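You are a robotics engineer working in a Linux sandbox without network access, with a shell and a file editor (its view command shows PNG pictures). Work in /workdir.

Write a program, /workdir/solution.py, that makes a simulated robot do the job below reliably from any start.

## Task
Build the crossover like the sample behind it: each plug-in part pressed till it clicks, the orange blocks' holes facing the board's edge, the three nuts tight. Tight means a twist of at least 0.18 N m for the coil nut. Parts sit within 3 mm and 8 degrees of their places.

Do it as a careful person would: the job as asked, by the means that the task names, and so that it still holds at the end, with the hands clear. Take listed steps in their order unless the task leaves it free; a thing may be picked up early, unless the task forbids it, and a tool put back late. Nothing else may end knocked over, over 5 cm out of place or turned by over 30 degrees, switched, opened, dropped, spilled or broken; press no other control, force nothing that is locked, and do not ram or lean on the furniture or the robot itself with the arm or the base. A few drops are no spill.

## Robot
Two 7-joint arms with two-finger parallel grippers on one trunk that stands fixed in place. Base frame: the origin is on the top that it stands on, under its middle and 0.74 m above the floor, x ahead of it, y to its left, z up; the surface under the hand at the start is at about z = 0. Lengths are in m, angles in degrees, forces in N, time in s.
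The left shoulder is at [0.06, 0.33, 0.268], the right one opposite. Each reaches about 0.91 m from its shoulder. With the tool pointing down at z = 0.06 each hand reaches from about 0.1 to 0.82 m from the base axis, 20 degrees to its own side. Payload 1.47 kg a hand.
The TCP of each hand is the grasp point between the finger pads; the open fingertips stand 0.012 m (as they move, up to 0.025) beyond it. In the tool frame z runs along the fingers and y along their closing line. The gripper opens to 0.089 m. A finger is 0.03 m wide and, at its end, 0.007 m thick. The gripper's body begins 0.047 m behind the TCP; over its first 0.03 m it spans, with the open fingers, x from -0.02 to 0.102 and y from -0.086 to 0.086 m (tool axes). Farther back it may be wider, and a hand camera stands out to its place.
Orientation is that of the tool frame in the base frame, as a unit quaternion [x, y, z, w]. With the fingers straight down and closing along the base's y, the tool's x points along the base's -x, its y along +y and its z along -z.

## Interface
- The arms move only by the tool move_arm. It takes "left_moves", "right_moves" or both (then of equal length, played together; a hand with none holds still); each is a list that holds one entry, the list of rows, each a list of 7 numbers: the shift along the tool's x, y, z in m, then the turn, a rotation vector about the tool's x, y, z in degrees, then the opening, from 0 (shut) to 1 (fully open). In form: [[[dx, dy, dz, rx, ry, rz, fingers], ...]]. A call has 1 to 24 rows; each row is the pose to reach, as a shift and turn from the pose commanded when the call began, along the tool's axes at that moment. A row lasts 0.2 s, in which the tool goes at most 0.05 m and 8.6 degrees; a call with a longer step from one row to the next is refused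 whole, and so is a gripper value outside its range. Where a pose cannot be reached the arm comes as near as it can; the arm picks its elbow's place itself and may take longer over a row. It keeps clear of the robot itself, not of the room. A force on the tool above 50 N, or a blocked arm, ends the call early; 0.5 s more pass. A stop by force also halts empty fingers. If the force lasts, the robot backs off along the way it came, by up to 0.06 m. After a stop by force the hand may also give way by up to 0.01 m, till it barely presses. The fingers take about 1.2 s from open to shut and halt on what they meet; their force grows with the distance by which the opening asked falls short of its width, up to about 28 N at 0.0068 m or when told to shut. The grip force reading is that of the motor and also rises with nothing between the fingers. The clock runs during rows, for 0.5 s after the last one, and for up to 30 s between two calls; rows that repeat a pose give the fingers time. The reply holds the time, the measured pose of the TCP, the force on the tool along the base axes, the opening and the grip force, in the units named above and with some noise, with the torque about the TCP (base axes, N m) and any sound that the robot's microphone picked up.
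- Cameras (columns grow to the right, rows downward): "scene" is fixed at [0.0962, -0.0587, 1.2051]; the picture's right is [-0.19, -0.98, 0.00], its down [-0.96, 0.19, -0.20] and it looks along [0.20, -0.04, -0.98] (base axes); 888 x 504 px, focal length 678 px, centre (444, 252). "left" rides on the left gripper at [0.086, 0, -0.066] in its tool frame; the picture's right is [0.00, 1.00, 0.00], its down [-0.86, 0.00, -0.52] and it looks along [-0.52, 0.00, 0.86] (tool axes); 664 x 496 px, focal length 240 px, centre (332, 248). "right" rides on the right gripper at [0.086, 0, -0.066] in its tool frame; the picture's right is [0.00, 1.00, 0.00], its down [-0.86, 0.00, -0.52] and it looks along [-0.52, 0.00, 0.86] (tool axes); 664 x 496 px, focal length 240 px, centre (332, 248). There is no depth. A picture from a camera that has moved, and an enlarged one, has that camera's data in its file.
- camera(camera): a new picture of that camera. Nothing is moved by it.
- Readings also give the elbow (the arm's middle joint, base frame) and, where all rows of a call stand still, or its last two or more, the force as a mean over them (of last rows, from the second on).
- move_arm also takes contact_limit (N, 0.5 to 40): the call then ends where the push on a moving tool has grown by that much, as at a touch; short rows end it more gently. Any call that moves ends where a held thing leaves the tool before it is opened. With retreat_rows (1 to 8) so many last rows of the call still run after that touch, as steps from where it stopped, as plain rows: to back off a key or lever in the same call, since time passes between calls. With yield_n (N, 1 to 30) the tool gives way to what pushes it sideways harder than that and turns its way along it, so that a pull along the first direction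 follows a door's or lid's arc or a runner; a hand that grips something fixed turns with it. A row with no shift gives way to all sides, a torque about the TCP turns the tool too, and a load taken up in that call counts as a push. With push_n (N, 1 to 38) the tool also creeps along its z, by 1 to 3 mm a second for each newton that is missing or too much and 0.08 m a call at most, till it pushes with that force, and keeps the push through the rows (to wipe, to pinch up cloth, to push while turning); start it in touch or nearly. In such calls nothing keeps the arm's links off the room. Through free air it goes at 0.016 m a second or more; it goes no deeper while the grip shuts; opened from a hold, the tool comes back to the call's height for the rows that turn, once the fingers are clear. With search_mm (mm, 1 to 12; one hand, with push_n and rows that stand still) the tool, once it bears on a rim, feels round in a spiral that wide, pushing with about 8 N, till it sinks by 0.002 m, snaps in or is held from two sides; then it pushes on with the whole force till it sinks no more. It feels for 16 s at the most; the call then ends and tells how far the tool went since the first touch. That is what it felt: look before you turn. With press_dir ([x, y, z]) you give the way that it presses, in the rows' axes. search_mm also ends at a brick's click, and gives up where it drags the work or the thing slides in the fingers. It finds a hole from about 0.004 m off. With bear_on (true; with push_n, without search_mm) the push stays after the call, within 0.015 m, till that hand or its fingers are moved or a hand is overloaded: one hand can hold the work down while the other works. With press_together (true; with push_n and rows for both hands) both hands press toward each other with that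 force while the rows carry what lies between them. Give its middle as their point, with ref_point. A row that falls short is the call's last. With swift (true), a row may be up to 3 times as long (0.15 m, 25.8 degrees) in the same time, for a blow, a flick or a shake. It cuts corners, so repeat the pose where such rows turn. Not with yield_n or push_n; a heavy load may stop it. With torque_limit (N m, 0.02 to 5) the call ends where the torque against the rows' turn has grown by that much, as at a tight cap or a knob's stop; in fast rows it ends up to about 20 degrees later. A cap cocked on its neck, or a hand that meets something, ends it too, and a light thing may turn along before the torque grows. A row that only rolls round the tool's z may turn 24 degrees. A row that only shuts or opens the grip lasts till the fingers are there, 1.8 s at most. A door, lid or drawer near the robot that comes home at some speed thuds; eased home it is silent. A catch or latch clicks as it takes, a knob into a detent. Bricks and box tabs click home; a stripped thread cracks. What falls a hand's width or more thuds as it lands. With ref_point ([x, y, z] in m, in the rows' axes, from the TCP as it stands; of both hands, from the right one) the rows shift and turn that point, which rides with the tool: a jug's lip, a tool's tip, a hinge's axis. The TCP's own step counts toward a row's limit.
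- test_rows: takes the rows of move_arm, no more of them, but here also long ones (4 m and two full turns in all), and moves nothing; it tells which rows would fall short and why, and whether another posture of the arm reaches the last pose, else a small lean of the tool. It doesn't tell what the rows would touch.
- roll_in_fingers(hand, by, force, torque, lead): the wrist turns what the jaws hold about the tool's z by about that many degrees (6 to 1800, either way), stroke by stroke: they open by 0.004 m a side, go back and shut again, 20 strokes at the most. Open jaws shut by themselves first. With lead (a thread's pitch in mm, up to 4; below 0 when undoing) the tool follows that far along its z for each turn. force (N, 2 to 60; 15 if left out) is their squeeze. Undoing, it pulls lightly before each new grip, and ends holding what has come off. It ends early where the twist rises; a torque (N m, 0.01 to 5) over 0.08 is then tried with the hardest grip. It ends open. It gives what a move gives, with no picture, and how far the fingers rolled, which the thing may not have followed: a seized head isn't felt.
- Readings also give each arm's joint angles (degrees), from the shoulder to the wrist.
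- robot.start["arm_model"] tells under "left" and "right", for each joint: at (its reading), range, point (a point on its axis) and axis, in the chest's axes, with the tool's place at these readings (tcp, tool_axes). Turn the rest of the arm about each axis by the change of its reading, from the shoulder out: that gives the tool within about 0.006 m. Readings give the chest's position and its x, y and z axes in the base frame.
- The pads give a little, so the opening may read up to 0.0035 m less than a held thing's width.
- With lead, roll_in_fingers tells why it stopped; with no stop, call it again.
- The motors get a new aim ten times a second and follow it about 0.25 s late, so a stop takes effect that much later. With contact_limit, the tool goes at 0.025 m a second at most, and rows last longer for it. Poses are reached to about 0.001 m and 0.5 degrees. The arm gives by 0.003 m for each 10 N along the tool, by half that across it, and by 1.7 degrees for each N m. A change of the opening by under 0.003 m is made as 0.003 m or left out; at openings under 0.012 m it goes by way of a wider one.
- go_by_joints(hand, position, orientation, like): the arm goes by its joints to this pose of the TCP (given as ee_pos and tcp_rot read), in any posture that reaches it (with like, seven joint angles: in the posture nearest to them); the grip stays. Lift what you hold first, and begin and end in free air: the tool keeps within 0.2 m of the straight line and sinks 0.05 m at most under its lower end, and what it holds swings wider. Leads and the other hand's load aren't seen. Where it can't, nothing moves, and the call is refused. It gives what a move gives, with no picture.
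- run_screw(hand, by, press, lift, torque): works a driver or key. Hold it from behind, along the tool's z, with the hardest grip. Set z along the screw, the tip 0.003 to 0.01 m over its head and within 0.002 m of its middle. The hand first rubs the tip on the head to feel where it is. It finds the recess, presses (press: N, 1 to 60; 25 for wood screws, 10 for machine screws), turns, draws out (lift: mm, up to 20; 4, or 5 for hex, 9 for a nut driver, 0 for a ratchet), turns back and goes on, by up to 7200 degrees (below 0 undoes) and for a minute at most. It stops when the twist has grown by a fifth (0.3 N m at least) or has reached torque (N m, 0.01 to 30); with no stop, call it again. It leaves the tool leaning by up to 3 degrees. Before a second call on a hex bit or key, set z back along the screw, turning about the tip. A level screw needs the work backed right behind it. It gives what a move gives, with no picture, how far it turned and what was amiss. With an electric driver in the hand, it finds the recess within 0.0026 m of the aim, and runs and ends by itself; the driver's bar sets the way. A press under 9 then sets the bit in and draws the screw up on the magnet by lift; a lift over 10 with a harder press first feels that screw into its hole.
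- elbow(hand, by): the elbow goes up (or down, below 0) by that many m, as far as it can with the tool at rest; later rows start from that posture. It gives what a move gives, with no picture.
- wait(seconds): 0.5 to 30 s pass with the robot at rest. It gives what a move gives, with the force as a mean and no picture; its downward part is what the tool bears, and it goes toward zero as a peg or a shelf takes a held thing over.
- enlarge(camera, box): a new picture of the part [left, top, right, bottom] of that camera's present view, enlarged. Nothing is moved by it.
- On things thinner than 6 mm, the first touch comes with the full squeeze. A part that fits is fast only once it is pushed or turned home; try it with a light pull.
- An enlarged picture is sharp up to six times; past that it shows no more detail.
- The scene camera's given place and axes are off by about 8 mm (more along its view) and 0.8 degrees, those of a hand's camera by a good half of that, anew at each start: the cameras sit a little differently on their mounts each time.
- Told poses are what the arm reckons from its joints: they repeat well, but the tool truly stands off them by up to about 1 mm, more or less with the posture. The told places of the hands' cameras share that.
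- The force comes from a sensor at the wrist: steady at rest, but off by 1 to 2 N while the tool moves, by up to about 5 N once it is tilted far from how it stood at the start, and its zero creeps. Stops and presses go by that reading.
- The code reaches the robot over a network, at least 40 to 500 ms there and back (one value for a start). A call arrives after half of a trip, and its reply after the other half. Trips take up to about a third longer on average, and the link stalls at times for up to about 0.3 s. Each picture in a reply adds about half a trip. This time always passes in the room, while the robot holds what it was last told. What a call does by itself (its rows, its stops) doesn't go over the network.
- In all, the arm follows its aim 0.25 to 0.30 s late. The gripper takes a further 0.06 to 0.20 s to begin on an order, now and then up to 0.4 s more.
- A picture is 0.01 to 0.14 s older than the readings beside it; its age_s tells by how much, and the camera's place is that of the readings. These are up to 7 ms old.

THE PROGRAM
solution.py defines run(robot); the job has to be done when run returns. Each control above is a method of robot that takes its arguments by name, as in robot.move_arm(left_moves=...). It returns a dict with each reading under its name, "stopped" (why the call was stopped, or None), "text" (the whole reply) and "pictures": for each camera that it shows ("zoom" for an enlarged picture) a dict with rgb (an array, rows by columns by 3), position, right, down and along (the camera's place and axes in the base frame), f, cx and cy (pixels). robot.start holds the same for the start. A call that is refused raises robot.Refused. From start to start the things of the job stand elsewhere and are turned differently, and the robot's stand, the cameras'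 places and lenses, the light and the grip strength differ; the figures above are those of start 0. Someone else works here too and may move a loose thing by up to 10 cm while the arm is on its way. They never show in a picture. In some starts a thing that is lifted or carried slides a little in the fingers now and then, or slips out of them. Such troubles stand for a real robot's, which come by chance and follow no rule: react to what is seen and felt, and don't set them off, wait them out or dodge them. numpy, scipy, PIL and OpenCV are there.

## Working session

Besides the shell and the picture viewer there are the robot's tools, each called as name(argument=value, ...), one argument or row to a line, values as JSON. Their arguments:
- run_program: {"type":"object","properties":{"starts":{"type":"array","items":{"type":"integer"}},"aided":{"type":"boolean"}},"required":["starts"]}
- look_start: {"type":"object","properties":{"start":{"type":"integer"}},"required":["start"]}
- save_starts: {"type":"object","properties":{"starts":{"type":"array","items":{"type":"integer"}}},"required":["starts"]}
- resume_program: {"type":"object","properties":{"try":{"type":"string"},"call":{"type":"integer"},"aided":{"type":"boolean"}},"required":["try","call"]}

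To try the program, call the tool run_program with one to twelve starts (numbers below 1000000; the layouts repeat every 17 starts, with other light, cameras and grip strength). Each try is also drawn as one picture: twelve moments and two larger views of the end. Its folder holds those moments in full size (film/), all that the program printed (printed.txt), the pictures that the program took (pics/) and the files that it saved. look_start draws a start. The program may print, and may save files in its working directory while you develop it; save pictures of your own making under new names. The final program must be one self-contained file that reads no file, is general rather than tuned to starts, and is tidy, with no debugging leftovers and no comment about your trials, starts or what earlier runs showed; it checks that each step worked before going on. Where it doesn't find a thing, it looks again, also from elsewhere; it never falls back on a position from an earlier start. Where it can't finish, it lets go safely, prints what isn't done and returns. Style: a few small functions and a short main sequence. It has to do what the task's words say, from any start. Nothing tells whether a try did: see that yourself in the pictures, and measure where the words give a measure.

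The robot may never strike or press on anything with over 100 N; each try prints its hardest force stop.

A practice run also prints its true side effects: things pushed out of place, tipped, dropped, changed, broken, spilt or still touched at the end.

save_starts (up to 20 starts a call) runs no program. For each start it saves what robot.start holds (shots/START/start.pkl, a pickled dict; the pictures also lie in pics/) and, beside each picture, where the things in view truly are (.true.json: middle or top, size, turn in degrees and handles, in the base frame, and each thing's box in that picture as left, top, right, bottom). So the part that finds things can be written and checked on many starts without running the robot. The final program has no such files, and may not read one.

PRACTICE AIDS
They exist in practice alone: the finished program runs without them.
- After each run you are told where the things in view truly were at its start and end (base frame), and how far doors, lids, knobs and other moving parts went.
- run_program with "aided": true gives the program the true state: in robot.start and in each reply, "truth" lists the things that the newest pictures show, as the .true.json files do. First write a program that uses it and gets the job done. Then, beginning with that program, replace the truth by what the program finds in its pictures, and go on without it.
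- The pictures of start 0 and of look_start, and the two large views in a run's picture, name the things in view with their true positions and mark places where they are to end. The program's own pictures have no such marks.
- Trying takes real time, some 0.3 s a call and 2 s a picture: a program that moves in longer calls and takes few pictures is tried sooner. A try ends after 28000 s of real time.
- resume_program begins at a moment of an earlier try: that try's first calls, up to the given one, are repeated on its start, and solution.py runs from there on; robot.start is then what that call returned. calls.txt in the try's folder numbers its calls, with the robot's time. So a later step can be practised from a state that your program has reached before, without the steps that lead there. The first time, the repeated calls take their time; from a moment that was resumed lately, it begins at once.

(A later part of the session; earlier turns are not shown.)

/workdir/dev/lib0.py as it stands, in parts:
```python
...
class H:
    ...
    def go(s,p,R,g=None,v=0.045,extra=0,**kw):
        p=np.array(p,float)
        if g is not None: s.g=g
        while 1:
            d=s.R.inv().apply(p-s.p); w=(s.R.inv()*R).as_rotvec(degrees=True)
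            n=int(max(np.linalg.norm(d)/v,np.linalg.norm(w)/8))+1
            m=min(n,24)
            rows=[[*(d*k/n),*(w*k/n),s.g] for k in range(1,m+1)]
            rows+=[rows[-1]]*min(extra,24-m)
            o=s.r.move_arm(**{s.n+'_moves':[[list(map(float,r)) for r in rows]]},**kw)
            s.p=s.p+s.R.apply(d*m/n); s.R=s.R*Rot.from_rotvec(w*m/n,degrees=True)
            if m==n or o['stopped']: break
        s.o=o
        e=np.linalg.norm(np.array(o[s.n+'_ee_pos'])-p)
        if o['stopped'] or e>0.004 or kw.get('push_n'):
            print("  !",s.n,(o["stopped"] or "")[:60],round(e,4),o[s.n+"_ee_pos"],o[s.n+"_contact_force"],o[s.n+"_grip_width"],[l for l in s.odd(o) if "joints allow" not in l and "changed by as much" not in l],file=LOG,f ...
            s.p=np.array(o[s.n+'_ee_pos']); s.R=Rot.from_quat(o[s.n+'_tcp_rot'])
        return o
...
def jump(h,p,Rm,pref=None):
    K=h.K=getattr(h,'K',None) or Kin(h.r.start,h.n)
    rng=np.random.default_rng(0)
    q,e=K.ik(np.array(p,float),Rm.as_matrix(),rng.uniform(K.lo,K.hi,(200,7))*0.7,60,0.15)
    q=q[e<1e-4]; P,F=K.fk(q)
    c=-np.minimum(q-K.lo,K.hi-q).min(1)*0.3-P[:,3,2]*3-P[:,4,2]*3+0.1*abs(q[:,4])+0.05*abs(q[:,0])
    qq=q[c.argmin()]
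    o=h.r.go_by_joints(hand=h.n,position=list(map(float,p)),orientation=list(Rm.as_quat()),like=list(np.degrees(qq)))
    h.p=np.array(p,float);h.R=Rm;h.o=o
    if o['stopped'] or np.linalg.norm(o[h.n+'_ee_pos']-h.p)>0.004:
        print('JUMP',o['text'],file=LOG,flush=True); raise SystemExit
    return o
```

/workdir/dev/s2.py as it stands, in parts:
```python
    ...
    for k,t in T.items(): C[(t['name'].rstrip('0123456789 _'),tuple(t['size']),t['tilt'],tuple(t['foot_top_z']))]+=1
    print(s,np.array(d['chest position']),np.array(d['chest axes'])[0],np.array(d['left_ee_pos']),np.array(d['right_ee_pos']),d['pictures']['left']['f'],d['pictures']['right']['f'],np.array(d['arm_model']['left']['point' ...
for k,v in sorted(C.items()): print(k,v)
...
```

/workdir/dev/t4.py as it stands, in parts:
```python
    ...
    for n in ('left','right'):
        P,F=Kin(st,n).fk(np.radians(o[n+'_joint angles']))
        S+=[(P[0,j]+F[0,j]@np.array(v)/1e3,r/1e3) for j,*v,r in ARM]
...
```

```bash
mkdir -p /workdir/src && cd /workdir && cat > src/a_geometry.py <<'E'
"""Assembles the loudspeaker crossover like the sample that stands behind it.

Lengths are in millimetres and angles in degrees; a pose is a 4x4 matrix in the base frame.
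"""
from dataclasses import dataclass, field
from itertools import islice, product

import cv2
import numpy as np
from numpy.linalg import inv, norm
from scipy.optimize import least_squares
from scipy.spatial.transform import Rotation


class Trouble(Exception):
    """A step did not work out: look again and try anew."""


# ---------------------------------------------------------------- geometry

def shift(x=0.0, y=0.0, z=0.0):
    pose = np.eye(4)
    pose[:3, 3] = x, y, z
    return pose


def turn(axis, degrees):
    """The turn about a coordinate axis; an array of angles gives a stack of poses."""
    i, j = {"x": (1, 2), "y": (2, 0), "z": (0, 1)}[axis]
    angle = np.radians(degrees)
    pose = np.zeros(np.shape(angle) + (4, 4)) + np.eye(4)
    pose[..., i, i] = pose[..., j, j] = np.cos(angle)
    pose[..., j, i], pose[..., i, j] = np.sin(angle), -np.sin(angle)
    return pose


def pose_of(position, rotation):
    pose = shift(*position)
    pose[:3, :3] = rotation.as_matrix()
    return pose


def nudge(six):
    """The pose for a shift and a rotation vector."""
    return pose_of(six[:3], Rotation.from_rotvec(six[3:], degrees=True))


def six_of(pose):
    return np.r_[pose[:3, 3], Rotation.from_matrix(pose[:3, :3]).as_rotvec(degrees=True)]


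def carry(pose, points):
    return np.asarray(points, float) @ pose[..., :3, :3].swapaxes(-1, -2) + pose[..., None, :3, 3]


def bearing(y, x):
    return np.degrees(np.arctan2(y, x))


def apart(a, b):
    """The level distance between two poses."""
    return norm(a[:2, 3] - b[:2, 3])


def pointing(yaw, tilt):
    """Fingers down, then the hand leaned towards `yaw`; a positive tilt raises the camera's side."""
    return turn("z", yaw) @ turn("y", 180 + tilt)


def prism(pose, length, width, top, rounding=0.0):
    """An obstacle that stands on the table: an upright box with rounded corners."""
    return [*pose[:2, 3], *pose[:2, 0], length / 2 - rounding, width / 2 - rounding, rounding, top]


def gap_to_prisms(points, prisms):
    x, y, cos, sin, half_x, half_y, rounding, top = np.transpose(prisms)
    dx, dy = points[..., :1] - x, points[..., 1:2] - y
    along = np.maximum(abs(dx * cos + dy * sin) - half_x, 0)
    across = np.maximum(abs(dy * cos - dx * sin) - half_y, 0)
    level = np.maximum(np.sqrt(along ** 2 + across ** 2) - rounding, 0)
    return np.sqrt((level ** 2 + np.maximum(points[..., 2:3] - top, 0) ** 2).min(-1))


def gap_between(balls, others):
    """The narrowest gap between two sets of balls (x, y, z, radius)."""
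    offset = balls[..., :, None, :] - others[..., None, :, :] * [1, 1, 1, -1]
    return (norm(offset[..., :3], axis=-1) - offset[..., 3]).min((-1, -2))


def carry_balls(pose, balls):
    centres = carry(pose, balls[:, :3])
    return np.concatenate([centres, np.zeros(centres.shape[:-1] + (1,)) + balls[:, 3:]], -1)


E
cat > src/c_arm.py <<'E'
# ---------------------------------------------------------------- the arms

LINKS = [(0, 0, 0), (0, 0, 293), (52.5, 0, 0), (-77.5, 0, 342.5), (0, 0, 0), (-76, 0, 97), (0, 0, 150)]
LINK_BALLS = {
    1: [(0, 65, 0, 58), (0, 60, 70, 54), (0, 20, 135, 56), (0, 0, 195, 54)],
    2: [(0, 0, -50, 54), (35, 35, 0, 60)],
    3: [(0, -60, 0, 60), (-40, -65, 50, 56), (-77, -45, 95, 58), (-77, 0, 140, 52)],
    4: [(0, 0, -150, 50), (0, -45, -85, 36), (0, -62, -40, 40), (0, -45, 0, 48)],
    5: [(0, 0, 0, 46), (-50, 0, 0, 52), (-76, 0, 35, 48), (-76, 0, 80, 46)],
}
WRIST_BALLS = 7
BODY_BALLS = ([(x, y, -66, 21) for x in (-6, 17) for y in (-34, 0, 34)]
              + [(0, -17, -100, 40), (0, 17, -100, 40), (0, 0, -135, 44), (58, 0, -100, 20), (92, 0, -83, 25)]
              + [(-42, y, z, 18) for y in (-15, 15) for z in (-97, -112)])
FINGER_HALF_WIDTH = 16
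FULL_OPENING = 89
PARKED = np.array([0, -95, 0, 110, 0, 70, 0.0])
JOINT_EFFORT = np.array([1, 1, 1, 1, 0.6, 0.6, 0.3])


def fingertips(opening):
    """How far the fingertips stand beyond the TCP."""
    return np.sqrt(55 ** 2 - (opening / 2 - 9) ** 2) - 29.7


def hand_balls(opening):
    finger = ([(x, 3.5, back, 3.5) for x in np.linspace(-13, 13, 5) for back in (3, 9)]
              + [(x, 6.5, back, 7) for x in (-10, 0, 10) for back in (17, 26, 35)]
              + [(0, 8, 46, 11), (0, 20, 60, 13), (0, 30, 74, 13)])
    return np.array([(x, side * (opening / 2 + out), fingertips(opening) - back, radius)
                     for side in (-1, 1) for x, out, back, radius in finger] + BODY_BALLS)


class Arm:
    """One arm: its kinematics, its shape, and moves that are checked against the bench."""

    def __init__(self, cell, name):
        self.cell, self.name = cell, name
        model = cell.robot.start["arm_model"][name]
        self.shoulder = 1000 * (np.array(model["point"][0]) + cell.robot.start["chest position"])
        self.signs = np.where(np.arange(7) % 2, 1, np.sign(model["axis"][0][2]))
        self.limits = np.transpose(model["range"])
        self.mount = np.eye(4)
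        self.load = np.empty((0, 4))

    def read(self, key):
        return np.array(self.cell.reading[f"{self.name}_{key}"])

    @property
    def tool(self):
        return pose_of(1000 * self.read("ee_pos"), Rotation.from_quat(self.read("tcp_rot")))

    @property
    def joints(self):
        return self.read("joint angles") * self.signs

    @property
    def opening(self):
        return 1000 * float(self.read("grip_width"))

    def frames(self, joints):
        """The seven joint frames and the tool's."""
        frame, frames = shift(*self.shoulder), []
        for j, link in enumerate(LINKS):
            frames.append(frame @ turn("zy"[j % 2], joints[..., j]))
            frame = frames[-1] @ shift(*link)
        return frames + [frame @ turn("z", 180)]

    def postures(self, tool):
        """Joint angles that reach a pose, solved in closed form for many angles of the last joint."""
        q7 = np.repeat(np.arange(-162, 163, 3.0), 2)
        wrist = tool @ turn("z", 180 - q7) @ shift(*-np.add(LINKS[5], LINKS[6]))
        reach = np.einsum("nij,ni->nj", wrist[:, :3, :3], wrist[:, :3, 3] - self.shoulder)
        upper, fore = np.add(LINKS[1], LINKS[2]), np.array(LINKS[3])
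        with np.errstate(invalid="ignore"):
            bend = np.arccos(((reach ** 2).sum(1) - upper @ upper - fore @ fore) / (2 * norm(upper) * norm(fore)))
            q4 = np.degrees(bend) + bearing(upper[0], upper[2]) - bearing(fore[0], fore[2])
            span = turn("y", -q4)[:, :3, :3] @ upper + fore
            q5 = np.degrees(np.arcsin(-reach[:, 1] / span[:, 0]))
        q5[1::2] = 180 - q5[1::2]
        q6 = bearing(span[:, 0] * np.cos(np.radians(q5)), span[:, 2]) - bearing(reach[:, 0], reach[:, 2])
        ball = wrist @ turn("y", -q6) @ turn("z", -q5) @ turn("y", -q4)
        q2 = bearing(np.hypot(ball[:, 0, 2], ball[:, 1, 2]), ball[:, 2, 2])
        joints = np.c_[bearing(ball[:, 1, 2], ball[:, 0, 2]), q2, bearing(ball[:, 2, 1], -ball[:, 2, 0]),
                       q4, q5, q6, q7]
        joints = np.r_[joints, joints * [1, -1, 1, 1, 1, 1, 1] + [180, 0, 180, 0, 0, 0, 0]]
        joints = (joints + 180) % 360 - 180
        return joints[(self.slack(joints) > 10) & (joints[:, 3] > 38)]

    def slack(self, joints):
        return np.minimum(joints - self.limits[0], self.limits[1] - joints).min(-1)

    def strain(self, joints):
        """How awkward a posture is: twisted, near a joint's end or far from the present one."""
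        return (0.5 * abs(joints[:, 2]) + 0.4 * abs(joints[:, 4]) + 3 * np.maximum(30 - self.slack(joints), 0)
                + 0.3 * abs(joints - self.joints) @ JOINT_EFFORT)

    def balls(self, joints, opening):
        """The links and the hand with its load as two sets of balls."""
        frames = self.frames(joints)
        links = [carry_balls(frames[j], np.array(balls)) for j, balls in LINK_BALLS.items()]
        return np.concatenate(links, -2), carry_balls(frames[7], np.r_[hand_balls(opening), self.load])

    def room(self, joints, opening, other_joints):
        """The narrowest gap between the arm and anything else, for each posture."""
        links, hand = self.balls(joints, opening)
        other_links, other_hand = self.other.balls(other_joints, self.other.opening)
        moving = np.concatenate([links[:, 2:], hand], 1)
        bulk = moving[:, moving[0, :, 3] > 10]
        return np.min([self.cell.gap(moving), gap_between(bulk, np.r_[other_links, other_hand[other_hand[:, 3] > 10]]),
                       gap_between(hand[:, hand[0, :, 3] > 5], links[:, :-WRIST_BALLS])], 0)

    @property
    def other(self):
        return next(arm for arm in self.cell.arms if arm is not self)

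    def posture_for(self, tool, opening, margin, rise=0):
        """(strain, joints) of the easiest free posture `rise` above a pose from which it sinks onto that pose."""
        if self.cell.gap(carry_balls(tool, hand_balls(opening))) < margin:
            return None
        low, high = self.postures(tool), self.postures(shift(z=rise) @ tool)
        if not len(low) or not len(high):
            return None
        high = high[np.argsort(self.strain(high))[::2][:24]]
        change = abs(high[:, None] - low).max(-1)
        room = np.minimum(self.room(high, opening, PARKED), self.room(low[change.argmin(1)], opening, PARKED))
        strain = self.strain(high) + 8 * np.maximum(margin + 6 - room, 0)
        strain[(room < margin) | (change.min(1) > 8 + rise / 3)] = np.inf
        return (strain.min(), high[strain.argmin()]) if np.isfinite(strain.min()) else None

    def way_is_free(self, start, goal):
        """Whether the straight way in joint space keeps a margin, which may shrink towards its ends."""
        way = np.linspace(start, goal, int(abs(goal - start) @ JOINT_EFFORT / 6) + 3)
        room = self.room(way, self.opening, self.other.joints)
        gone = np.r_[0, np.cumsum(norm(np.diff(self.frames(way)[7][:, :3, 3], axis=0), axis=1))]
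        near_end = [min(room[i], 0) + 0.5 * max(room[i], 0) + 0.1 * abs(gone - gone[i]) for i in (0, -1)]
        return (room >= np.minimum(np.min(near_end, 0), 18) - 0.1).all()

    def route(self, goal, direct):
        """Postures that lead to the goal, found by growing a tree from either end."""
        if direct and self.way_is_free(self.joints, goal):
            return [goal]
        trees, middle = ([[self.joints]], [[goal]]), (self.joints + goal) / 2
        for spread in np.linspace(5, 70, 150):
            centre = middle + (self.cell.random.random() - 0.5) * (goal - self.joints) * min(spread / 20, 1)
            via = centre + spread * (self.cell.random.normal(size=7) * 0.6 - [0, 1, 0, 0, 0, 0, 0])
            if self.slack(via) < 10 or via[3] < 38 or self.room(via[None], self.opening, self.other.joints) < 25:
                continue
            ways = [min(tree, key=lambda way: abs(way[-1] - via) @ JOINT_EFFORT) for tree in trees]
            free = [self.way_is_free(way[-1], via) for way in ways]
            if all(free):
                return ways[0][1:] + [via] + ways[1][::-1]
            if any(free):
                trees[free[1]].append(ways[free[1]] + [via])
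        raise Trouble("found no free way for the arm")

    def swing(self, goal):
        """One straight move in joint space, halved while the tool would stray far from a line."""
        path = self.frames(np.linspace(self.joints, goal, 15))[7][:, :3, 3]
        if (norm(path - np.linspace(path[0], path[-1], 15), axis=1).max() > 150
                or path[:, 2].min() < min(path[0, 2], path[-1, 2]) - 35):
            self.swing((self.joints + goal) / 2)
            return self.swing(goal)
        tool = self.frames(goal)[7]
        reply = self.cell.call("go_by_joints", hand=self.name, position=(tool[:3, 3] / 1000).tolist(),
                               orientation=Rotation.from_matrix(tool[:3, :3]).as_quat().tolist(),
                               like=(goal * self.signs).tolist())
        if reply["stopped"]:
            raise Trouble(reply["stopped"])

    def travel(self, goal):
        for attempt in range(4):
            try:
                for joints in self.route(goal, direct=not attempt):
                    self.swing(joints)
                return
            except self.cell.robot.Refused:
                continue
        raise Trouble("the arm refused every way")

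    def park(self):
        if abs(self.joints - PARKED)[:6].max() > 12:
            self.travel(PARKED)

    def go(self, joints):
        self.other.park()
        self.travel(joints)

    def slide(self, target, opening, step=30, **options):
        """A short straight move; an opening of 0 holds on with the full grip."""
        move = six_of(inv(self.tool) @ target)
        count = int(max(norm(move[:3]) / step, norm(move[3:]) / 6)) + 1
        return self.rows([move * (k + 1) / count for k in range(count)], opening, **options)

    def rows(self, moves, opening, **options):
        rows = [[*(move[:3] / 1000), *move[3:], min(opening / FULL_OPENING, 1)] for move in moves]
        return self.cell.call("move_arm", **{f"{self.name}_moves": [np.array(rows).tolist()]}, **options)

    def grip(self, opening):
        return self.rows([np.zeros(6)] * 2, opening)


E
cat > dev/t5.py <<'E'
import pickle,glob,sys,time
exec(open('src/a_geometry.py').read()); exec(open('src/c_arm.py').read())
class R: pass
class C: pass
def mk(st):
    c=C();c.robot=R();c.robot.start=st;c.reading=st;c.arms=[Arm(c,n) for n in('left','right')];return c
st=pickle.load(open('shots/0/start.pkl','rb'));c=mk(st)
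for a in c.arms:
    print(a.signs,six_of(inv(a.frames(a.joints)[7])@a.tool).round(2))
    t=time.time();q=a.postures(a.tool);print(time.time()-t,len(q),abs(a.frames(q)[7]-a.tool).max(),abs(q-a.joints).max(1).min())
    print(a.frames(PARKED)[7].round(1))
out=pickle.load(open('runs/013_start0/out.pkl','rb'))
out=[out[0],out[4]]+[(s,s['pictures']['scene']) for s in (pickle.load(open(f'shots/{k}/start.pkl','rb')) for k in (1,5))]
ims=[]
for o,p in out:
    c.reading=o
    im=(255*(p['rgb']/255)**0.8).astype('u1')[:,:,::-1].copy()
    S=np.vstack([np.vstack(a.balls(a.joints,89)) for a in c.arms])/1e3
    for *P,r in S:
        d=np.array(P)-p['position'];z=d@p['along']
        if z<r*2.2 or r<0.01 or z<0.15: continue
        a=np.cross(d,p['down']);a/=norm(a);b=np.cross(d,a);b/=norm(b);t=np.linspace(0,6.3,30)[:,None]
        D=d+r*(a*np.cos(t)+b*np.sin(t));z=D@p['along']
        cv2.polylines(im,[np.c_[p['cx']+p['f']*D@p['right']/z,p['cy']+p['f']*D@p['down']/z].astype('i4')],0,(0,0,255),1)
    b=np.zeros((504,888,3),'u1');b[:im.shape[0],:im.shape[1]]=im[:504,:888];ims.append(b)
cv2.imwrite('view/a.png',np.vstack([np.hstack(ims[:2]),np.hstack(ims[2:])]))
E
python3 dev/t5.py
```

```text
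[-1.  1. -1.  1. -1.  1. -1.] [ 0.07 -0.35 -0.42  0.04 -0.1   0.04]
0.0006244182586669922 60 5.684341886080801e-13 6.711121276239716
[[-1.000e-01 -0.000e+00  1.000e+00  1.700e+01]
 [ 0.000e+00 -1.000e+00  0.000e+00  3.300e+02]
 [ 1.000e+00  0.000e+00  1.000e-01  7.431e+02]
 [ 0.000e+00  0.000e+00  0.000e+00  1.000e+00]]
[1. 1. 1. 1. 1. 1. 1.] [ 0.03 -0.03 -0.32 -0.02 -0.05 -0.07]
0.0003910064697265625 94 5.115907697472721e-13 0.8450437639307609
[[-1.000e-01 -0.000e+00  1.000e+00  1.700e+01]
 [ 0.000e+00 -1.000e+00  0.000e+00 -3.300e+02]
 [ 1.000e+00  0.000e+00  1.000e-01  7.431e+02]
 [ 0.000e+00  0.000e+00  0.000e+00  1.000e+00]]
```

View /workdir/view/a.png

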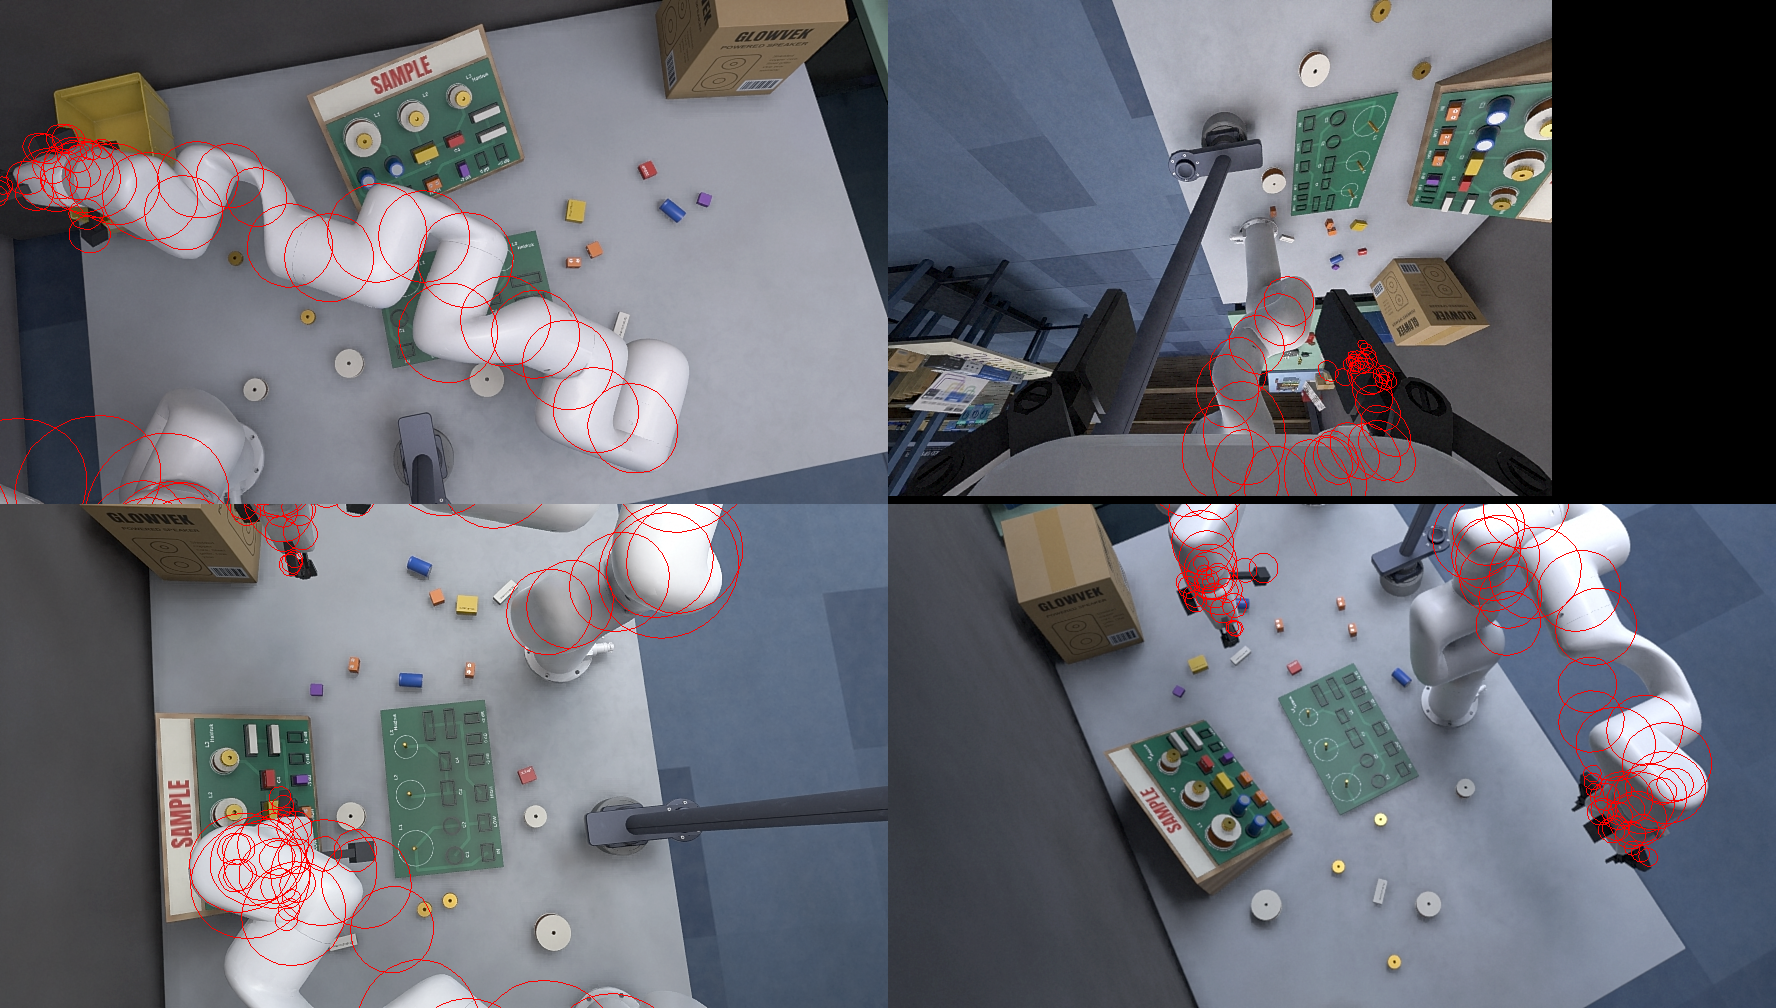

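```bash
cd /workdir && python3 - <<'E'
s=open('src/c_arm.py').read()
s=s.replace("links = [carry_balls(frames[j], np.array(balls)) for j, balls in LINK_BALLS.items()]",
"mirror = np.array([1, self.signs[0], 1, 1])\n        links = [carry_balls(frames[j], balls * mirror) for j, balls in LINK_BALLS.items()]")
s=s.replace("PARKED = np.array([0, -95, 0, 110, 0, 70, 0.0])","PARKED = np.array([0, -80, 0, 100, 0, 60, 0.0])")
open('src/c_arm.py','w').write(s)
E
cat > dev/collect.py <<'E'
import pickle,time
exec(open('/workdir/src/a_geometry.py').read()); exec(open('/workdir/src/c_arm.py').read())
LOG=open('log.txt','a')
def log(*a): print(*a,file=LOG,flush=True)
CAMERA=shift(86,0,-66)@turn('y',-31.22)@turn('z',90)
class Cell:
    def __init__(s,robot):
        s.robot=robot;s.reading=robot.start;s.random=np.random.default_rng(0);s.truth={};s.note(robot.start)
        s.arms=[Arm(s,n) for n in('left','right')]
        s.ylim=[max(560,a.balls(a.joints,89)[1][:,1].max()+60,) for a in s.arms[:1]]+[-900]
        s.pr=[prism(shift(),110,110,100,55),prism(shift(-15),180,64,190),prism(shift(),50,50,2000,25),prism(shift(700),440,2000,260),prism(shift(1240),1000,3000,2000),prism(shift(0,s.ylim[0]+500),3000,1000,2000)]
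        for y in(-330,330): s.pr+=[prism(shift(60,y),100,100,320,50),prism(shift(60,y),128,128,14,64)]
        s.pr+=[prism(shift(300),600,2000,62)]
    def note(s,r):
        T=r.get('truth',[])
        if isinstance(T,dict): T=T['things']
        for t in T: s.truth[(t['name'],tuple(t['centre']))]=t
    def call(s,n,**k):
        t=time.time();r=getattr(s.robot,n)(**k)
        if 'clock' in r: s.reading=r
        s.note(r)
        if n=='go_by_joints': log(n,r['clock'],round(time.time()-t,1),np.round(k['like']),np.round(np.array(r[k['hand']+'_joint angles'])-k['like']),r['stopped'])
        return r
    def gap(s,b): return (np.minimum(gap_to_prisms(b,s.pr),b[...,2])-b[...,3]).min(-1)
def view(c,arm,p,dist,tilts,yaws=range(0,360,45)):
    for tilt in tilts:
        o=[]
        for yaw in yaws:
            T=shift(*p)@pointing(yaw,tilt)@shift(-86,0,66);T=T@shift(*(-dist*CAMERA[:3,2]))
            r=arm.posture_for(T,89,8)
            if r:
                ray=np.linspace(p,(T@CAMERA)[:3,3],12)[2:-2]
                if gap_to_prisms(ray,c.pr[:3]+c.pr[6:10]).min()>10: o.append(r)
        if o:
            try: arm.go(min(o,key=lambda r:r[0])[1])
            except Trouble as e: log('trouble',e);return False
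            return True
    log('no view',p);return False
def run(robot):
    c=Cell(robot);out=[]
    def shot(arm,tag,zoom=None):
        r=c.call('camera',camera=arm.name);p=r['pictures'][arm.name]
        rec=dict(tag=tag,hand=arm.name,reading={k:v for k,v in c.reading.items() if k not in('pictures','truth')},pic=p,truth=r.get('truth'))
        if zoom is not None:
            d=np.array(zoom)/1e3-p['position'];z=d@p['along'];u=p['cx']+p['f']*d@p['right']/z;v=p['cy']+p['f']*d@p['down']/z;h=p['f']*0.065/z
            rec['zoom']=c.call('enlarge',camera=arm.name,box=[int(u-h),int(v-h*.75),int(u+h),int(v+h*.75)])['pictures']['zoom']
        out.append(rec)
    for arm in c.arms:
        s=1 if arm.name=='left' else -1
        if view(c,arm,(270,s*100,0),430,(25,10)): shot(arm,'over')
        b=[t for t in c.truth.values() if 'board' in t['name']][0];B=np.array(b['centre'])*1e3;B[2]=10
        for yaw in (0,90,180,270):
            if view(c,arm,B,230,(10,25,0),(yaw-20,yaw,yaw+20)): shot(arm,'board')
        for p in((170,s*520,0),(470,s*480,0),(500,B[1],60),(150,s*150,0)):
            if view(c,arm,p,380,(15,0,-15,30)): shot(arm,'survey')
        seen=[]
        for t in list(c.truth.values())[::-1]:
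            P=np.array(t['centre'])*1e3
            if 'board' in t['name'] or (P[1]-B[1])*s<0 or any(norm(P-q)<5 for q in seen): continue
            seen.append(P)
            if view(c,arm,P,200,(0,15,-15,30)): shot(arm,t,P)
    pickle.dump(dict(shots=out,start={k:v for k,v in robot.start.items()}),open('out.pkl','wb'))
E
cat > solution.py <<'E'
exec(open('/workdir/dev/collect.py').read())
E
python3 - <<'E'
import pickle
exec(open('/workdir/src/a_geometry.py').read())
st=pickle.load(open('/workdir/shots/0/start.pkl','rb'));p=st['pictures']['left']
T=pose_of(1000*np.array(st['left_ee_pos']),Rotation.from_quat(st['left_tcp_rot']))
C=np.eye(4);C[:3]=np.c_[p['right'],p['down'],p['along'],1000*np.array(p['position'])]
print((inv(T)@C).round(3));print((shift(86,0,-66)@turn('y',-31.22)@turn('z',90)).round(3))
E
```

```text
[[ 1.00e-03 -8.55e-01 -5.18e-01  8.53e+01]
 [ 1.00e+00  0.00e+00  1.00e-03 -7.10e-02]
 [-0.00e+00 -5.18e-01  8.55e-01 -6.49e+01]
 [ 0.00e+00  0.00e+00  0.00e+00  1.00e+00]]
[[  0.     -0.855  -0.518  86.   ]
 [  1.      0.      0.      0.   ]
 [  0.     -0.518   0.855 -66.   ]
 [  0.      0.      0.      1.   ]]
```

run_program(
  starts=[17,28],
  aided=true,
)

```text
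start 17: the program crashed; ended at 0 s after 0 calls; force stops 0; side effects: none; picture: runs/014_start17/film.png
truly, at the start (base frame, m): crossover board middle [0.253, -0.121, 0.026], turned -89.0 degrees; large coil middle [0.107, -0.129, 0.016], turned -177.0 degrees; medium coil middle [0.178, 0.098, 0.014], turned 33.0 degrees; small coil middle [0.165, 0.265, 0.011], turned 178.0 degrees; coil nut middle [0.372, 0.061, 0.009], turned -75.0 degrees; coil nut middle [0.272, 0.158, 0.009], turned -109.0 degrees; coil nut middle [0.401, 0.27, 0.009], turned -167.0 degrees; round capacitor middle [0.339, -0.521, 0.013], turned 37.0 degrees; film capacitor middle [0.371, -0.349, 0.009], turned 159.0 degrees; film capacitor middle [0.423, -0.497, 0.007], turned -168.0 degrees; power resistor middle [0.153, -0.379, 0.006], turned -31.0 degrees; power resistor middle [0.429, 0.182, 0.006], turned -16.0 degrees; terminal block middle [0.107, -0.243, 0.011], turned -88.0 degrees; terminal block middle [0.278, -0.323, 0.011], turned -101.0 degrees; terminal block middle [0.295, -0.366, 0.008], turned -167.0 degrees; level link middle [0.349, -0.585, 0.007], turned -33.0 degrees
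truly, at the end (base frame, m): crossover board middle [0.253, -0.121, 0.026], turned -89.0 degrees; large coil middle [0.107, -0.129, 0.016], turned -177.0 degrees; medium coil middle [0.178, 0.098, 0.014], turned 33.0 degrees; small coil middle [0.165, 0.265, 0.011], turned 178.0 degrees; coil nut middle [0.372, 0.061, 0.009], turned -75.0 degrees; coil nut middle [0.272, 0.158, 0.009], turned -109.0 degrees; coil nut middle [0.401, 0.27, 0.009], turned -167.0 degrees; round capacitor middle [0.339, -0.521, 0.013], turned 37.0 degrees; film capacitor middle [0.371, -0.349, 0.009], turned 159.0 degrees; film capacitor middle [0.423, -0.497, 0.007], turned -168.0 degrees; power resistor middle [0.153, -0.379, 0.006], turned -31.0 degrees; power resistor middle [0.429, 0.182, 0.006], turned -16.0 degrees; terminal block middle [0.107, -0.243, 0.011], turned -88.0 degrees; terminal block middle [0.278, -0.323, 0.011], turned -101.0 degrees; terminal block middle [0.295, -0.366, 0.008], turned -167.0 degrees; level link middle [0.349, -0.585, 0.007], turned -33.0 degrees
Traceback (most recent call last):
  File "<string>", line 50, in run
  File "<string>", line 35, in view
  File "<string>", line 187, in go
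  File "<string>", line 184, in park
  File "<string>", line 175, in travel
  File "<string>", line 155, in route
TypeError: tuple indices must be integers or slices, not numpy.bool

start 28: the program crashed; ended at 0 s after 0 calls; force stops 0; side effects: none; picture: runs/014_start28/film.png
truly, at the start (base frame, m): crossover board middle [0.26, -0.271, 0.026], turned -101.0 degrees; large coil middle [0.187, 0.077, 0.016], turned -79.0 degrees; medium coil middle [0.244, -0.028, 0.014], turned -161.0 degrees; small coil middle [0.514, -0.071, 0.011], turned -62.0 degrees; coil nut middle [0.414, -0.13, 0.009], turned -179.0 degrees; coil nut middle [0.477, -0.011, 0.009], turned -65.0 degrees; coil nut middle [0.557, 0.052, 0.009], turned -62.0 degrees; round capacitor middle [0.564, -0.631, 0.013], turned -33.0 degrees; round capacitor middle [0.397, -0.63, 0.013], turned 20.0 degrees; film capacitor middle [0.519, -0.516, 0.009], turned 145.0 degrees; film capacitor middle [0.384, -0.502, 0.007], turned -109.0 degrees; power resistor middle [0.494, -0.71, 0.006], turned 129.0 degrees; power resistor middle [0.118, -0.055, 0.006], turned -104.0 degrees; terminal block middle [0.343, -0.485, 0.011], turned -98.0 degrees; terminal block middle [0.418, -0.551, 0.011], turned -144.0 degrees; terminal block middle [0.145, -0.602, 0.008], turned 174.0 degrees
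truly, at the end (base frame, m): crossover board middle [0.26, -0.271, 0.026], turned -101.0 degrees; large coil middle [0.187, 0.077, 0.016], turned -79.0 degrees; medium coil middle [0.244, -0.028, 0.014], turned -161.0 degrees; small coil middle [0.514, -0.071, 0.011], turned -62.0 degrees; coil nut middle [0.414, -0.13, 0.009], turned -179.0 degrees; coil nut middle [0.477, -0.011, 0.009], turned -65.0 degrees; coil nut middle [0.557, 0.052, 0.009], turned -62.0 degrees; round capacitor middle [0.564, -0.631, 0.013], turned -33.0 degrees; round capacitor middle [0.397, -0.63, 0.013], turned 20.0 degrees; film capacitor middle [0.519, -0.516, 0.009], turned 145.0 degrees; film capacitor middle [0.384, -0.502, 0.007], turned -109.0 degrees; power resistor middle [0.494, -0.71, 0.006], turned 129.0 degrees; power resistor middle [0.118, -0.055, 0.006], turned -104.0 degrees; terminal block middle [0.343, -0.485, 0.011], turned -98.0 degrees; terminal block middle [0.418, -0.551, 0.011], turned -144.0 degrees; terminal block middle [0.145, -0.602, 0.008], turned 174.0 degrees
Traceback (most recent call last):
  File "<string>", line 50, in run
  File "<string>", line 35, in view
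  File "<string>", line 187, in go
  File "<string>", line 184, in park
  File "<string>", line 175, in travel
  File "<string>", line 155, in route
TypeError: tuple indices must be integers or slices, not numpy.bool
```

```bash
cd /workdir && sed -i 's/trees\[free\[1\]\].append(ways\[free\[1\]\] + \[via\])/trees[free.index(True)].append(ways[free.index(True)] + [via])/' src/c_arm.py && cat > dev/mock.py <<'E'
import pickle,json,numpy as np,sys
sys.path.insert(0,'/workdir/dev')
from kin import Kin
from scipy.spatial.transform import Rotation as Rot
def truth(s):
    T={}
    for c in ['scene','left','right']:
        for t in json.load(open(f'/workdir/shots/{s}/pics/000_{c}.true.json'))['things']: T[(t['name'],tuple(t['centre']))]=t
    return list(T.values())
class Mock:
    class Refused(Exception): pass
    def __init__(s,k):
        s.start=pickle.load(open(f'/workdir/shots/{k}/start.pkl','rb'));s.start['truth']=truth(k);s.r=dict(s.start);s.n=0;s.deg=0
    def go_by_joints(s,hand,position,orientation,like):
        s.n+=1;s.deg+=abs(np.array(like)-s.r[hand+'_joint angles']).max()
        s.r=dict(s.r);s.r.update({hand+'_ee_pos':position,hand+'_tcp_rot':orientation,hand+'_joint angles':like});return s.r
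    def camera(s,camera): return s.r
    def enlarge(s,camera,box): return {'pictures':{'zoom':None}}
E
mkdir -p /tmp/w && cd /tmp/w && cat > /workdir/dev/t6.py <<'E'
import sys;sys.path.insert(0,'/workdir/dev')
from mock import *
exec(open('/workdir/dev/collect.py').read())
for k in map(int,sys.argv[1:]):
    t=time.time();m=Mock(k);run(m);print(k,m.n,m.deg,time.time()-t)
E
rm -f log.txt; python3 /workdir/dev/t6.py 0 5 11 13 14 2; grep -v go_by log.txt; head -30 log.txt
```

```text
0 24 1578.641855475052 4.1957478523254395
5 0 0 9.53590726852417
11 0 0 6.746335744857788
13 0 0 7.736142873764038
14 0 0 8.302365064620972
2 0 0 7.6834821701049805
trouble found no free way for the arm
trouble found no free way for the arm
trouble found no free way for the arm
trouble found no free way for the arm
trouble found no free way for the arm
trouble found no free way for the arm
trouble found no free way for the arm
trouble found no free way for the arm
trouble found no free way for the arm
trouble found no free way for the arm
trouble found no free way for the arm
trouble found no free way for the arm
trouble found no free way for the arm
trouble found no free way for the arm
trouble found no free way for the arm
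trouble found no free way for the arm
trouble found no free way for the arm
trouble found no free way for the arm
trouble found no free way for the arm
trouble found no free way for the arm
trouble found no free way for the arm
trouble found no free way for the arm
trouble found no free way for the arm
trouble found no free way for the arm
trouble found no free way for the arm
trouble found no free way for the arm
trouble found no free way for the arm
trouble found no free way for the arm
trouble found no free way for the arm
trouble found no free way for the arm
trouble found no free way for the arm
trouble found no free way for the arm
trouble found no free way for the arm
trouble found no free way for the arm
trouble found no free way for the arm
trouble found no free way for the arm
no view [610. 549.  16.]
trouble found no free way for the arm
trouble found no free way for the arm
trouble found no free way for the arm
trouble found no free way for the arm
trouble found no free way for the arm
trouble found no free way for the arm
trouble found no free way for the arm
trouble found no free way for the arm
trouble found no free way for the arm
trouble found no free way for the arm
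trouble found no free way for the arm
trouble found no free way for the arm
trouble found no free way for the arm
trouble found no free way for the arm
no view [519.  -5.   9.]
trouble found no free way for the arm
trouble found no free way for the arm
trouble found no free way for the arm
trouble found no free way for the arm
trouble found no free way for the arm
trouble found no free way for the arm
trouble found no free way for the arm
trouble found no free way for the arm
trouble found no free way for the arm
trouble found no free way for the arm
trouble found no free way for the arm
trouble found no free way for the arm
no view [557.  52.   9.]
trouble found no free way for the arm
trouble found no free way for the arm
no view [514. -71.  11.]
trouble found no free way for the arm
trouble found no free way for the arm
trouble found no free way for the arm
trouble found no free way for the arm
trouble found no free way for the arm
trouble found no free way for the arm
trouble found no free way for the arm
trouble found no free way for the arm
trouble found no free way for the arm
trouble found no free way for the arm
trouble found no free way for the arm
trouble found no free way for the arm
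trouble found no free way for the arm
trouble found no free way for the arm
no view [ 494. -710.    6.]
trouble found no free way for the arm
no view [ 519. -516.    9.]
trouble found no free way for the arm
no view [ 563. -631.   13.]
trouble found no free way for the arm
trouble found no free way for the arm
trouble found no free way for the arm
trouble found no free way for the arm
trouble found no free way for the arm
trouble found no free way for the arm
trouble found no free way for the arm
trouble found no free way for the arm
trouble found no free way for the arm
trouble found no free way for the arm
trouble found no free way for the arm
trouble found no free way for the arm
no view [555. -88.   9.]
trouble found no free way for the arm
trouble found no free way for the arm
trouble found no free way for the arm
no view [527. -15.  16.]
trouble found no free way for the arm
trouble found no free way for the arm
trouble found no free way for the arm
trouble found no free way for the arm
trouble found no free way for the arm
trouble found no free way for the arm
trouble found no free way for the arm
trouble found no free way for the arm
trouble found no free way for the arm
trouble found no free way for the arm
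trouble found no free way for the arm
trouble found no free way for the arm
trouble found no free way for the arm
trouble found no free way for the arm
trouble found no free way for the arm
trouble found no free way for the arm
trouble found no free way for the arm
trouble found no free way for the arm
trouble found no free way for the arm
trouble found no free way for the arm
trouble found no free way for the arm
trouble found no free way for the arm
trouble found no free way for the arm
trouble found no free way for the arm
trouble found no free way for the arm
trouble found no free way for the arm
trouble found no free way for the arm
trouble found no free way for the arm
trouble found no free way for the arm
trouble found no free way for the arm
trouble found no free way for the arm
trouble found no free way for the arm
trouble found no free way for the arm
trouble found no free way for the arm
trouble found no free way for the arm
trouble found no free way for the arm
trouble found no free way for the arm
trouble found no free way for the arm
trouble found no free way for the arm
trouble found no free way for the arm
trouble found no free way for the arm
trouble found no free way for the arm
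trouble found no free way for the arm
trouble found no free way for the arm
trouble found no free way for the arm
trouble found no free way for the arm
trouble found no free way for the arm
trouble found no free way for the arm
trouble found no free way for the arm
trouble found no free way for the arm
trouble found no free way for the arm
trouble found no free way for the arm
trouble found no free way for the arm
trouble found no free way for the arm
trouble found no free way for the arm
trouble found no free way for the arm
trouble found no free way for the arm
trouble found no free way for the arm
trouble found no free way for the arm
trouble found no free way for the arm
trouble found no free way for the arm
trouble found no free way for the arm
trouble found no free way for the arm
no view [601. 125.  11.]
trouble found no free way for the arm
trouble found no free way for the arm
trouble found no free way for the arm
trouble found no free way for the arm
trouble found no free way for the arm
trouble found no free way for the arm
trouble found no free way for the arm
trouble found no free way for the arm
trouble found no free way for the arm
trouble found no free way for the arm
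trouble found no free way for the arm
trouble found no free way for the arm
trouble found no free way for the arm
trouble found no free way for the arm
trouble found no free way for the arm
no view [ 520. -420.    7.]
no view [ 492. -529.    9.]
trouble found no free way for the arm
go_by_joints 0.0 0.0 [  53.  -84.  -27.  122.  -27.   87. -117.] [0. 0. 0. 0. 0. 0. 0.] None
go_by_joints 0.0 0.0 [ 54. -89. -18. 114. -14.  82. -79.] [0. 0. 0. 0. 0. 0. 0.] None
go_by_joints 0.0 0.0 [ 44. -75. -27. 108. -21.  86. -75.] [0. 0. 0. 0. 0. 0. 0.] None
go_by_joints 0.0 0.0 [  0. -80.   0. 100.   0.  60.   0.] [0. 0. 0. 0. 0. 0. 0.] None
go_by_joints 0.0 0.0 [  38.  -16.   -2.  116.   14.  100. -144.] [0. 0. 0. 0. 0. 0. 0.] None
go_by_joints 0.0 0.0 [  56.   13.    9.  114.    6.   60. -138.] [0. 0. 0. 0. 0. 0. 0.] None
go_by_joints 0.0 0.0 [ 56.   7.  10. 126.   9.  41. -51.] [0. 0. 0. 0. 0. 0. 0.] None
go_by_joints 0.0 0.0 [ 64.   7.   4. 125. -12.  42.  57.] [0. 0. 0. 0. 0. 0. 0.] None
go_by_joints 0.0 0.0 [ 63.  13.   6. 113.  -9.  61. 144.] [0. 0. 0. 0. 0. 0. 0.] None
trouble found no free way for the arm
go_by_joints 0.0 0.0 [ 44.  -6.  10. 126.  -6.  52.  44.] [0. 0. 0. 0. 0. 0. 0.] None
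go_by_joints 0.0 0.0 [ 32. -10.   3. 115.  -4.  67. -10.] [0. 0. 0. 0. 0. 0. 0.] None
go_by_joints 0.0 0.0 [ 19. -10.  22. 109. -17. 129.  -8.] [0. 0. 0. 0. 0. 0. 0.] None
go_by_joints 0.0 0.0 [  -4.  -27.   -7.  137.   -3.   70. -144.] [0. 0. 0. 0. 0. 0. 0.] None
go_by_joints 0.0 0.0 [ 18.  -6. -11.  99.  -4.  70. -74.] [0. 0. 0. 0. 0. 0. 0.] None
go_by_joints 0.0 0.0 [48. 29. -3. 65.  1. 72. -0.] [0. 0. 0. 0. 0. 0. 0.] None
trouble found no free way for the arm
go_by_joints 0.0 0.0 [ 38.  -2.  -3. 103.  -1.  55. -84.] [0. 0. 0. 0. 0. 0. 0.] None
go_by_joints 0.0 0.0 [ 40.  -1.  -5. 103.  -4.  55. -91.] [0. 0. 0. 0. 0. 0. 0.] None
go_by_joints 0.0 0.0 [ 52.  -7. -10. 117.  -4.  63. -94.] [0. 0. 0. 0. 0. 0. 0.] None
go_by_joints 0.0 0.0 [  37.  -10.   -6.  140.    1.   58. -107.] [0. 0. 0. 0. 0. 0. 0.] None
go_by_joints 0.0 0.0 [  32.   -6.   -9.  145.   -2.   41. -156.] [0. 0. 0. 0. 0. 0. 0.] None
go_by_joints 0.0 0.0 [  21.  -15.   -8.  153.   -3.   42. -120.] [0. 0. 0. 0. 0. 0. 0.] None
go_by_joints 0.0 0.0 [ 39. -25.   1. 162.   1.  44.  -6.] [0. 0. 0. 0. 0. 0. 0.] None
go_by_joints 0.0 0.0 [ 41.  -3.  -2. 141.  -0.  42. 129.] [0. 0. 0. 0. 0. 0. 0.] None
trouble found no free way for the arm
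go_by_joints 0.0 0.0 [ 64. -30.  -2. 164.  -1.  46.  18.] [0. 0. 0. 0. 0. 0. 0.] None
trouble found no free way for the arm
trouble found no free way for the arm
trouble found no free way for the arm
```

```bash
cd /tmp/w && cat > /workdir/dev/t7.py <<'E'
import sys;sys.path.insert(0,'/workdir/dev')
from mock import *
exec(open('/workdir/dev/collect.py').read())
np.set_printoptions(precision=0,suppress=True,linewidth=200)
c=Cell(Mock(11));a=c.arms[1]
way=np.linspace(a.joints,PARKED,12)
links,hand=a.balls(way,89);ol,oh=a.other.balls(a.other.joints,89)
print(c.gap(links[:,2:]),c.gap(hand),gap_between(links,ol),gap_between(hand[:,hand[0,:,3]>5],links[:,:-WRIST_BALLS]),sep='\n')
print(gap_to_prisms(links[0],c.pr)-links[0,:,3])
E
python3 /workdir/dev/t7.py
```

```text
[17. 13. 11.  9.  8.  9. 11. 14. 18. 22. 26. 28.]
[ 79. 110. 152. 201. 254. 299. 327. 276. 236. 217. 202. 218.]
[247. 236. 228. 227. 222. 221. 234. 267. 315. 337. 341. 346.]
[170. 172. 173. 175. 176. 177. 179. 180. 181. 182. 183. 184.]
[-43. -34.  17.  76. 124. 140. 188. 221. 243. 240. 247. 273. 287. 300. 289. 269. 233. 192.]
```

```bash
cd /workdir && sed -i 's/moving = np.concatenate(\[links\[:, 2:\], hand\], 1)/moving = np.concatenate([links[:, SHOULDER_BALLS:], hand], 1)/; s/^WRIST_BALLS = 7/SHOULDER_BALLS, WRIST_BALLS = 4, 7/' src/c_arm.py && cd /tmp/w && rm -f log.txt; python3 /workdir/dev/t6.py 0 5 11 13 14 2; grep -v go_by log.txt | sort | uniq -c | sort -rn | head -20
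```

```text
0 56 4274.586906153152 1.5419154167175293
5 48 3414.343072285914 1.3087773323059082
11 51 3028.353330909162 1.2361562252044678
13 57 3609.103386427261 1.390106201171875
14 60 3684.6411847660643 1.7663600444793701
2 49 3377.002305942644 1.3687143325805664
      1 trouble found no free way for the arm
      1 no view [610. 549.  16.]
      1 no view [601. 125.  11.]
      1 no view [557.  52.   9.]
      1 no view [555. -88.   9.]
      1 no view [527. -15.  16.]
      1 no view [519.  -5.   9.]
      1 no view [514. -71.  11.]
      1 no view [ 563. -631.   13.]
      1 no view [ 520. -420.    7.]
      1 no view [ 519. -516.    9.]
      1 no view [ 494. -710.    6.]
      1 no view [ 492. -529.    9.]
```

run_program(
  starts=[17,28],
  aided=true,
)

```text
start 17: the program ran to its end; ended at 180 s after 115 calls; force stops 0; side effects: none; picture: runs/015_start17/film.png
truly, at the start (base frame, m): crossover board middle [0.253, -0.121, 0.026], turned -89.0 degrees; large coil middle [0.107, -0.129, 0.016], turned -177.0 degrees; medium coil middle [0.178, 0.098, 0.014], turned 33.0 degrees; small coil middle [0.165, 0.265, 0.011], turned 178.0 degrees; coil nut middle [0.372, 0.061, 0.009], turned -75.0 degrees; coil nut middle [0.272, 0.158, 0.009], turned -109.0 degrees; coil nut middle [0.401, 0.27, 0.009], turned -167.0 degrees; round capacitor middle [0.339, -0.521, 0.013], turned 37.0 degrees; film capacitor middle [0.371, -0.349, 0.009], turned 159.0 degrees; film capacitor middle [0.423, -0.497, 0.007], turned -168.0 degrees; power resistor middle [0.153, -0.379, 0.006], turned -31.0 degrees; power resistor middle [0.429, 0.182, 0.006], turned -16.0 degrees; terminal block middle [0.107, -0.243, 0.011], turned -88.0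 degrees; terminal block middle [0.278, -0.323, 0.011], turned -101.0 degrees; terminal block middle [0.295, -0.366, 0.008], turned -167.0 degrees; level link middle [0.349, -0.585, 0.007], turned -33.0 degrees
truly, at the end (base frame, m): crossover board middle [0.253, -0.121, 0.026], turned -89.0 degrees; large coil middle [0.107, -0.129, 0.016], turned -177.0 degrees; medium coil middle [0.178, 0.098, 0.014], turned 33.0 degrees; small coil middle [0.165, 0.265, 0.011], turned 178.0 degrees; coil nut middle [0.372, 0.061, 0.009], turned -75.0 degrees; coil nut middle [0.272, 0.158, 0.009], turned -109.0 degrees; coil nut middle [0.401, 0.27, 0.009], turned -167.0 degrees; round capacitor middle [0.339, -0.521, 0.013], turned 37.0 degrees; film capacitor middle [0.371, -0.349, 0.009], turned 159.0 degrees; film capacitor middle [0.423, -0.497, 0.007], turned -168.0 degrees; power resistor middle [0.153, -0.379, 0.006], turned -31.0 degrees; power resistor middle [0.429, 0.182, 0.006], turned -16.0 degrees; terminal block middle [0.107, -0.243, 0.011], turned -88.0 degrees; terminal block middle [0.278, -0.323, 0.011], turned -101.0 degrees; terminal block middle [0.295, -0.366, 0.008], turned -167.0 degrees; level link middle [0.349, -0.585, 0.007], turned -33.0 degrees

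start 28: the program ran to its end; ended at 131 s after 91 calls; force stops 0; side effects: none; picture: runs/015_start28/film.png
truly, at the start (base frame, m): crossover board middle [0.26, -0.271, 0.026], turned -101.0 degrees; large coil middle [0.187, 0.077, 0.016], turned -79.0 degrees; medium coil middle [0.244, -0.028, 0.014], turned -161.0 degrees; small coil middle [0.514, -0.071, 0.011], turned -62.0 degrees; coil nut middle [0.414, -0.13, 0.009], turned -179.0 degrees; coil nut middle [0.477, -0.011, 0.009], turned -65.0 degrees; coil nut middle [0.557, 0.052, 0.009], turned -62.0 degrees; round capacitor middle [0.564, -0.631, 0.013], turned -33.0 degrees; round capacitor middle [0.397, -0.63, 0.013], turned 20.0 degrees; film capacitor middle [0.519, -0.516, 0.009], turned 145.0 degrees; film capacitor middle [0.384, -0.502, 0.007], turned -109.0 degrees; power resistor middle [0.494, -0.71, 0.006], turned 129.0 degrees; power resistor middle [0.118, -0.055, 0.006], turned -104.0 degrees; terminal block middle [0.343, -0.485, 0.011], turned -98.0 degrees; terminal block middle [0.418, -0.551, 0.011], turned -144.0 degrees; terminal block middle [0.145, -0.602, 0.008], turned 174.0 degrees
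truly, at the end (base frame, m): crossover board middle [0.26, -0.271, 0.026], turned -101.0 degrees; large coil middle [0.187, 0.077, 0.016], turned -79.0 degrees; medium coil middle [0.244, -0.028, 0.014], turned -161.0 degrees; small coil middle [0.514, -0.071, 0.011], turned -62.0 degrees; coil nut middle [0.414, -0.13, 0.009], turned -179.0 degrees; coil nut middle [0.477, -0.011, 0.009], turned -65.0 degrees; coil nut middle [0.557, 0.052, 0.009], turned -62.0 degrees; round capacitor middle [0.564, -0.631, 0.013], turned -33.0 degrees; round capacitor middle [0.397, -0.63, 0.013], turned 20.0 degrees; film capacitor middle [0.519, -0.516, 0.009], turned 145.0 degrees; film capacitor middle [0.384, -0.502, 0.007], turned -109.0 degrees; power resistor middle [0.494, -0.71, 0.006], turned 129.0 degrees; power resistor middle [0.118, -0.055, 0.006], turned -104.0 degrees; terminal block middle [0.343, -0.485, 0.011], turned -98.0 degrees; terminal block middle [0.418, -0.551, 0.011], turned -144.0 degrees; terminal block middle [0.145, -0.602, 0.008], turned 174.0 degrees
```

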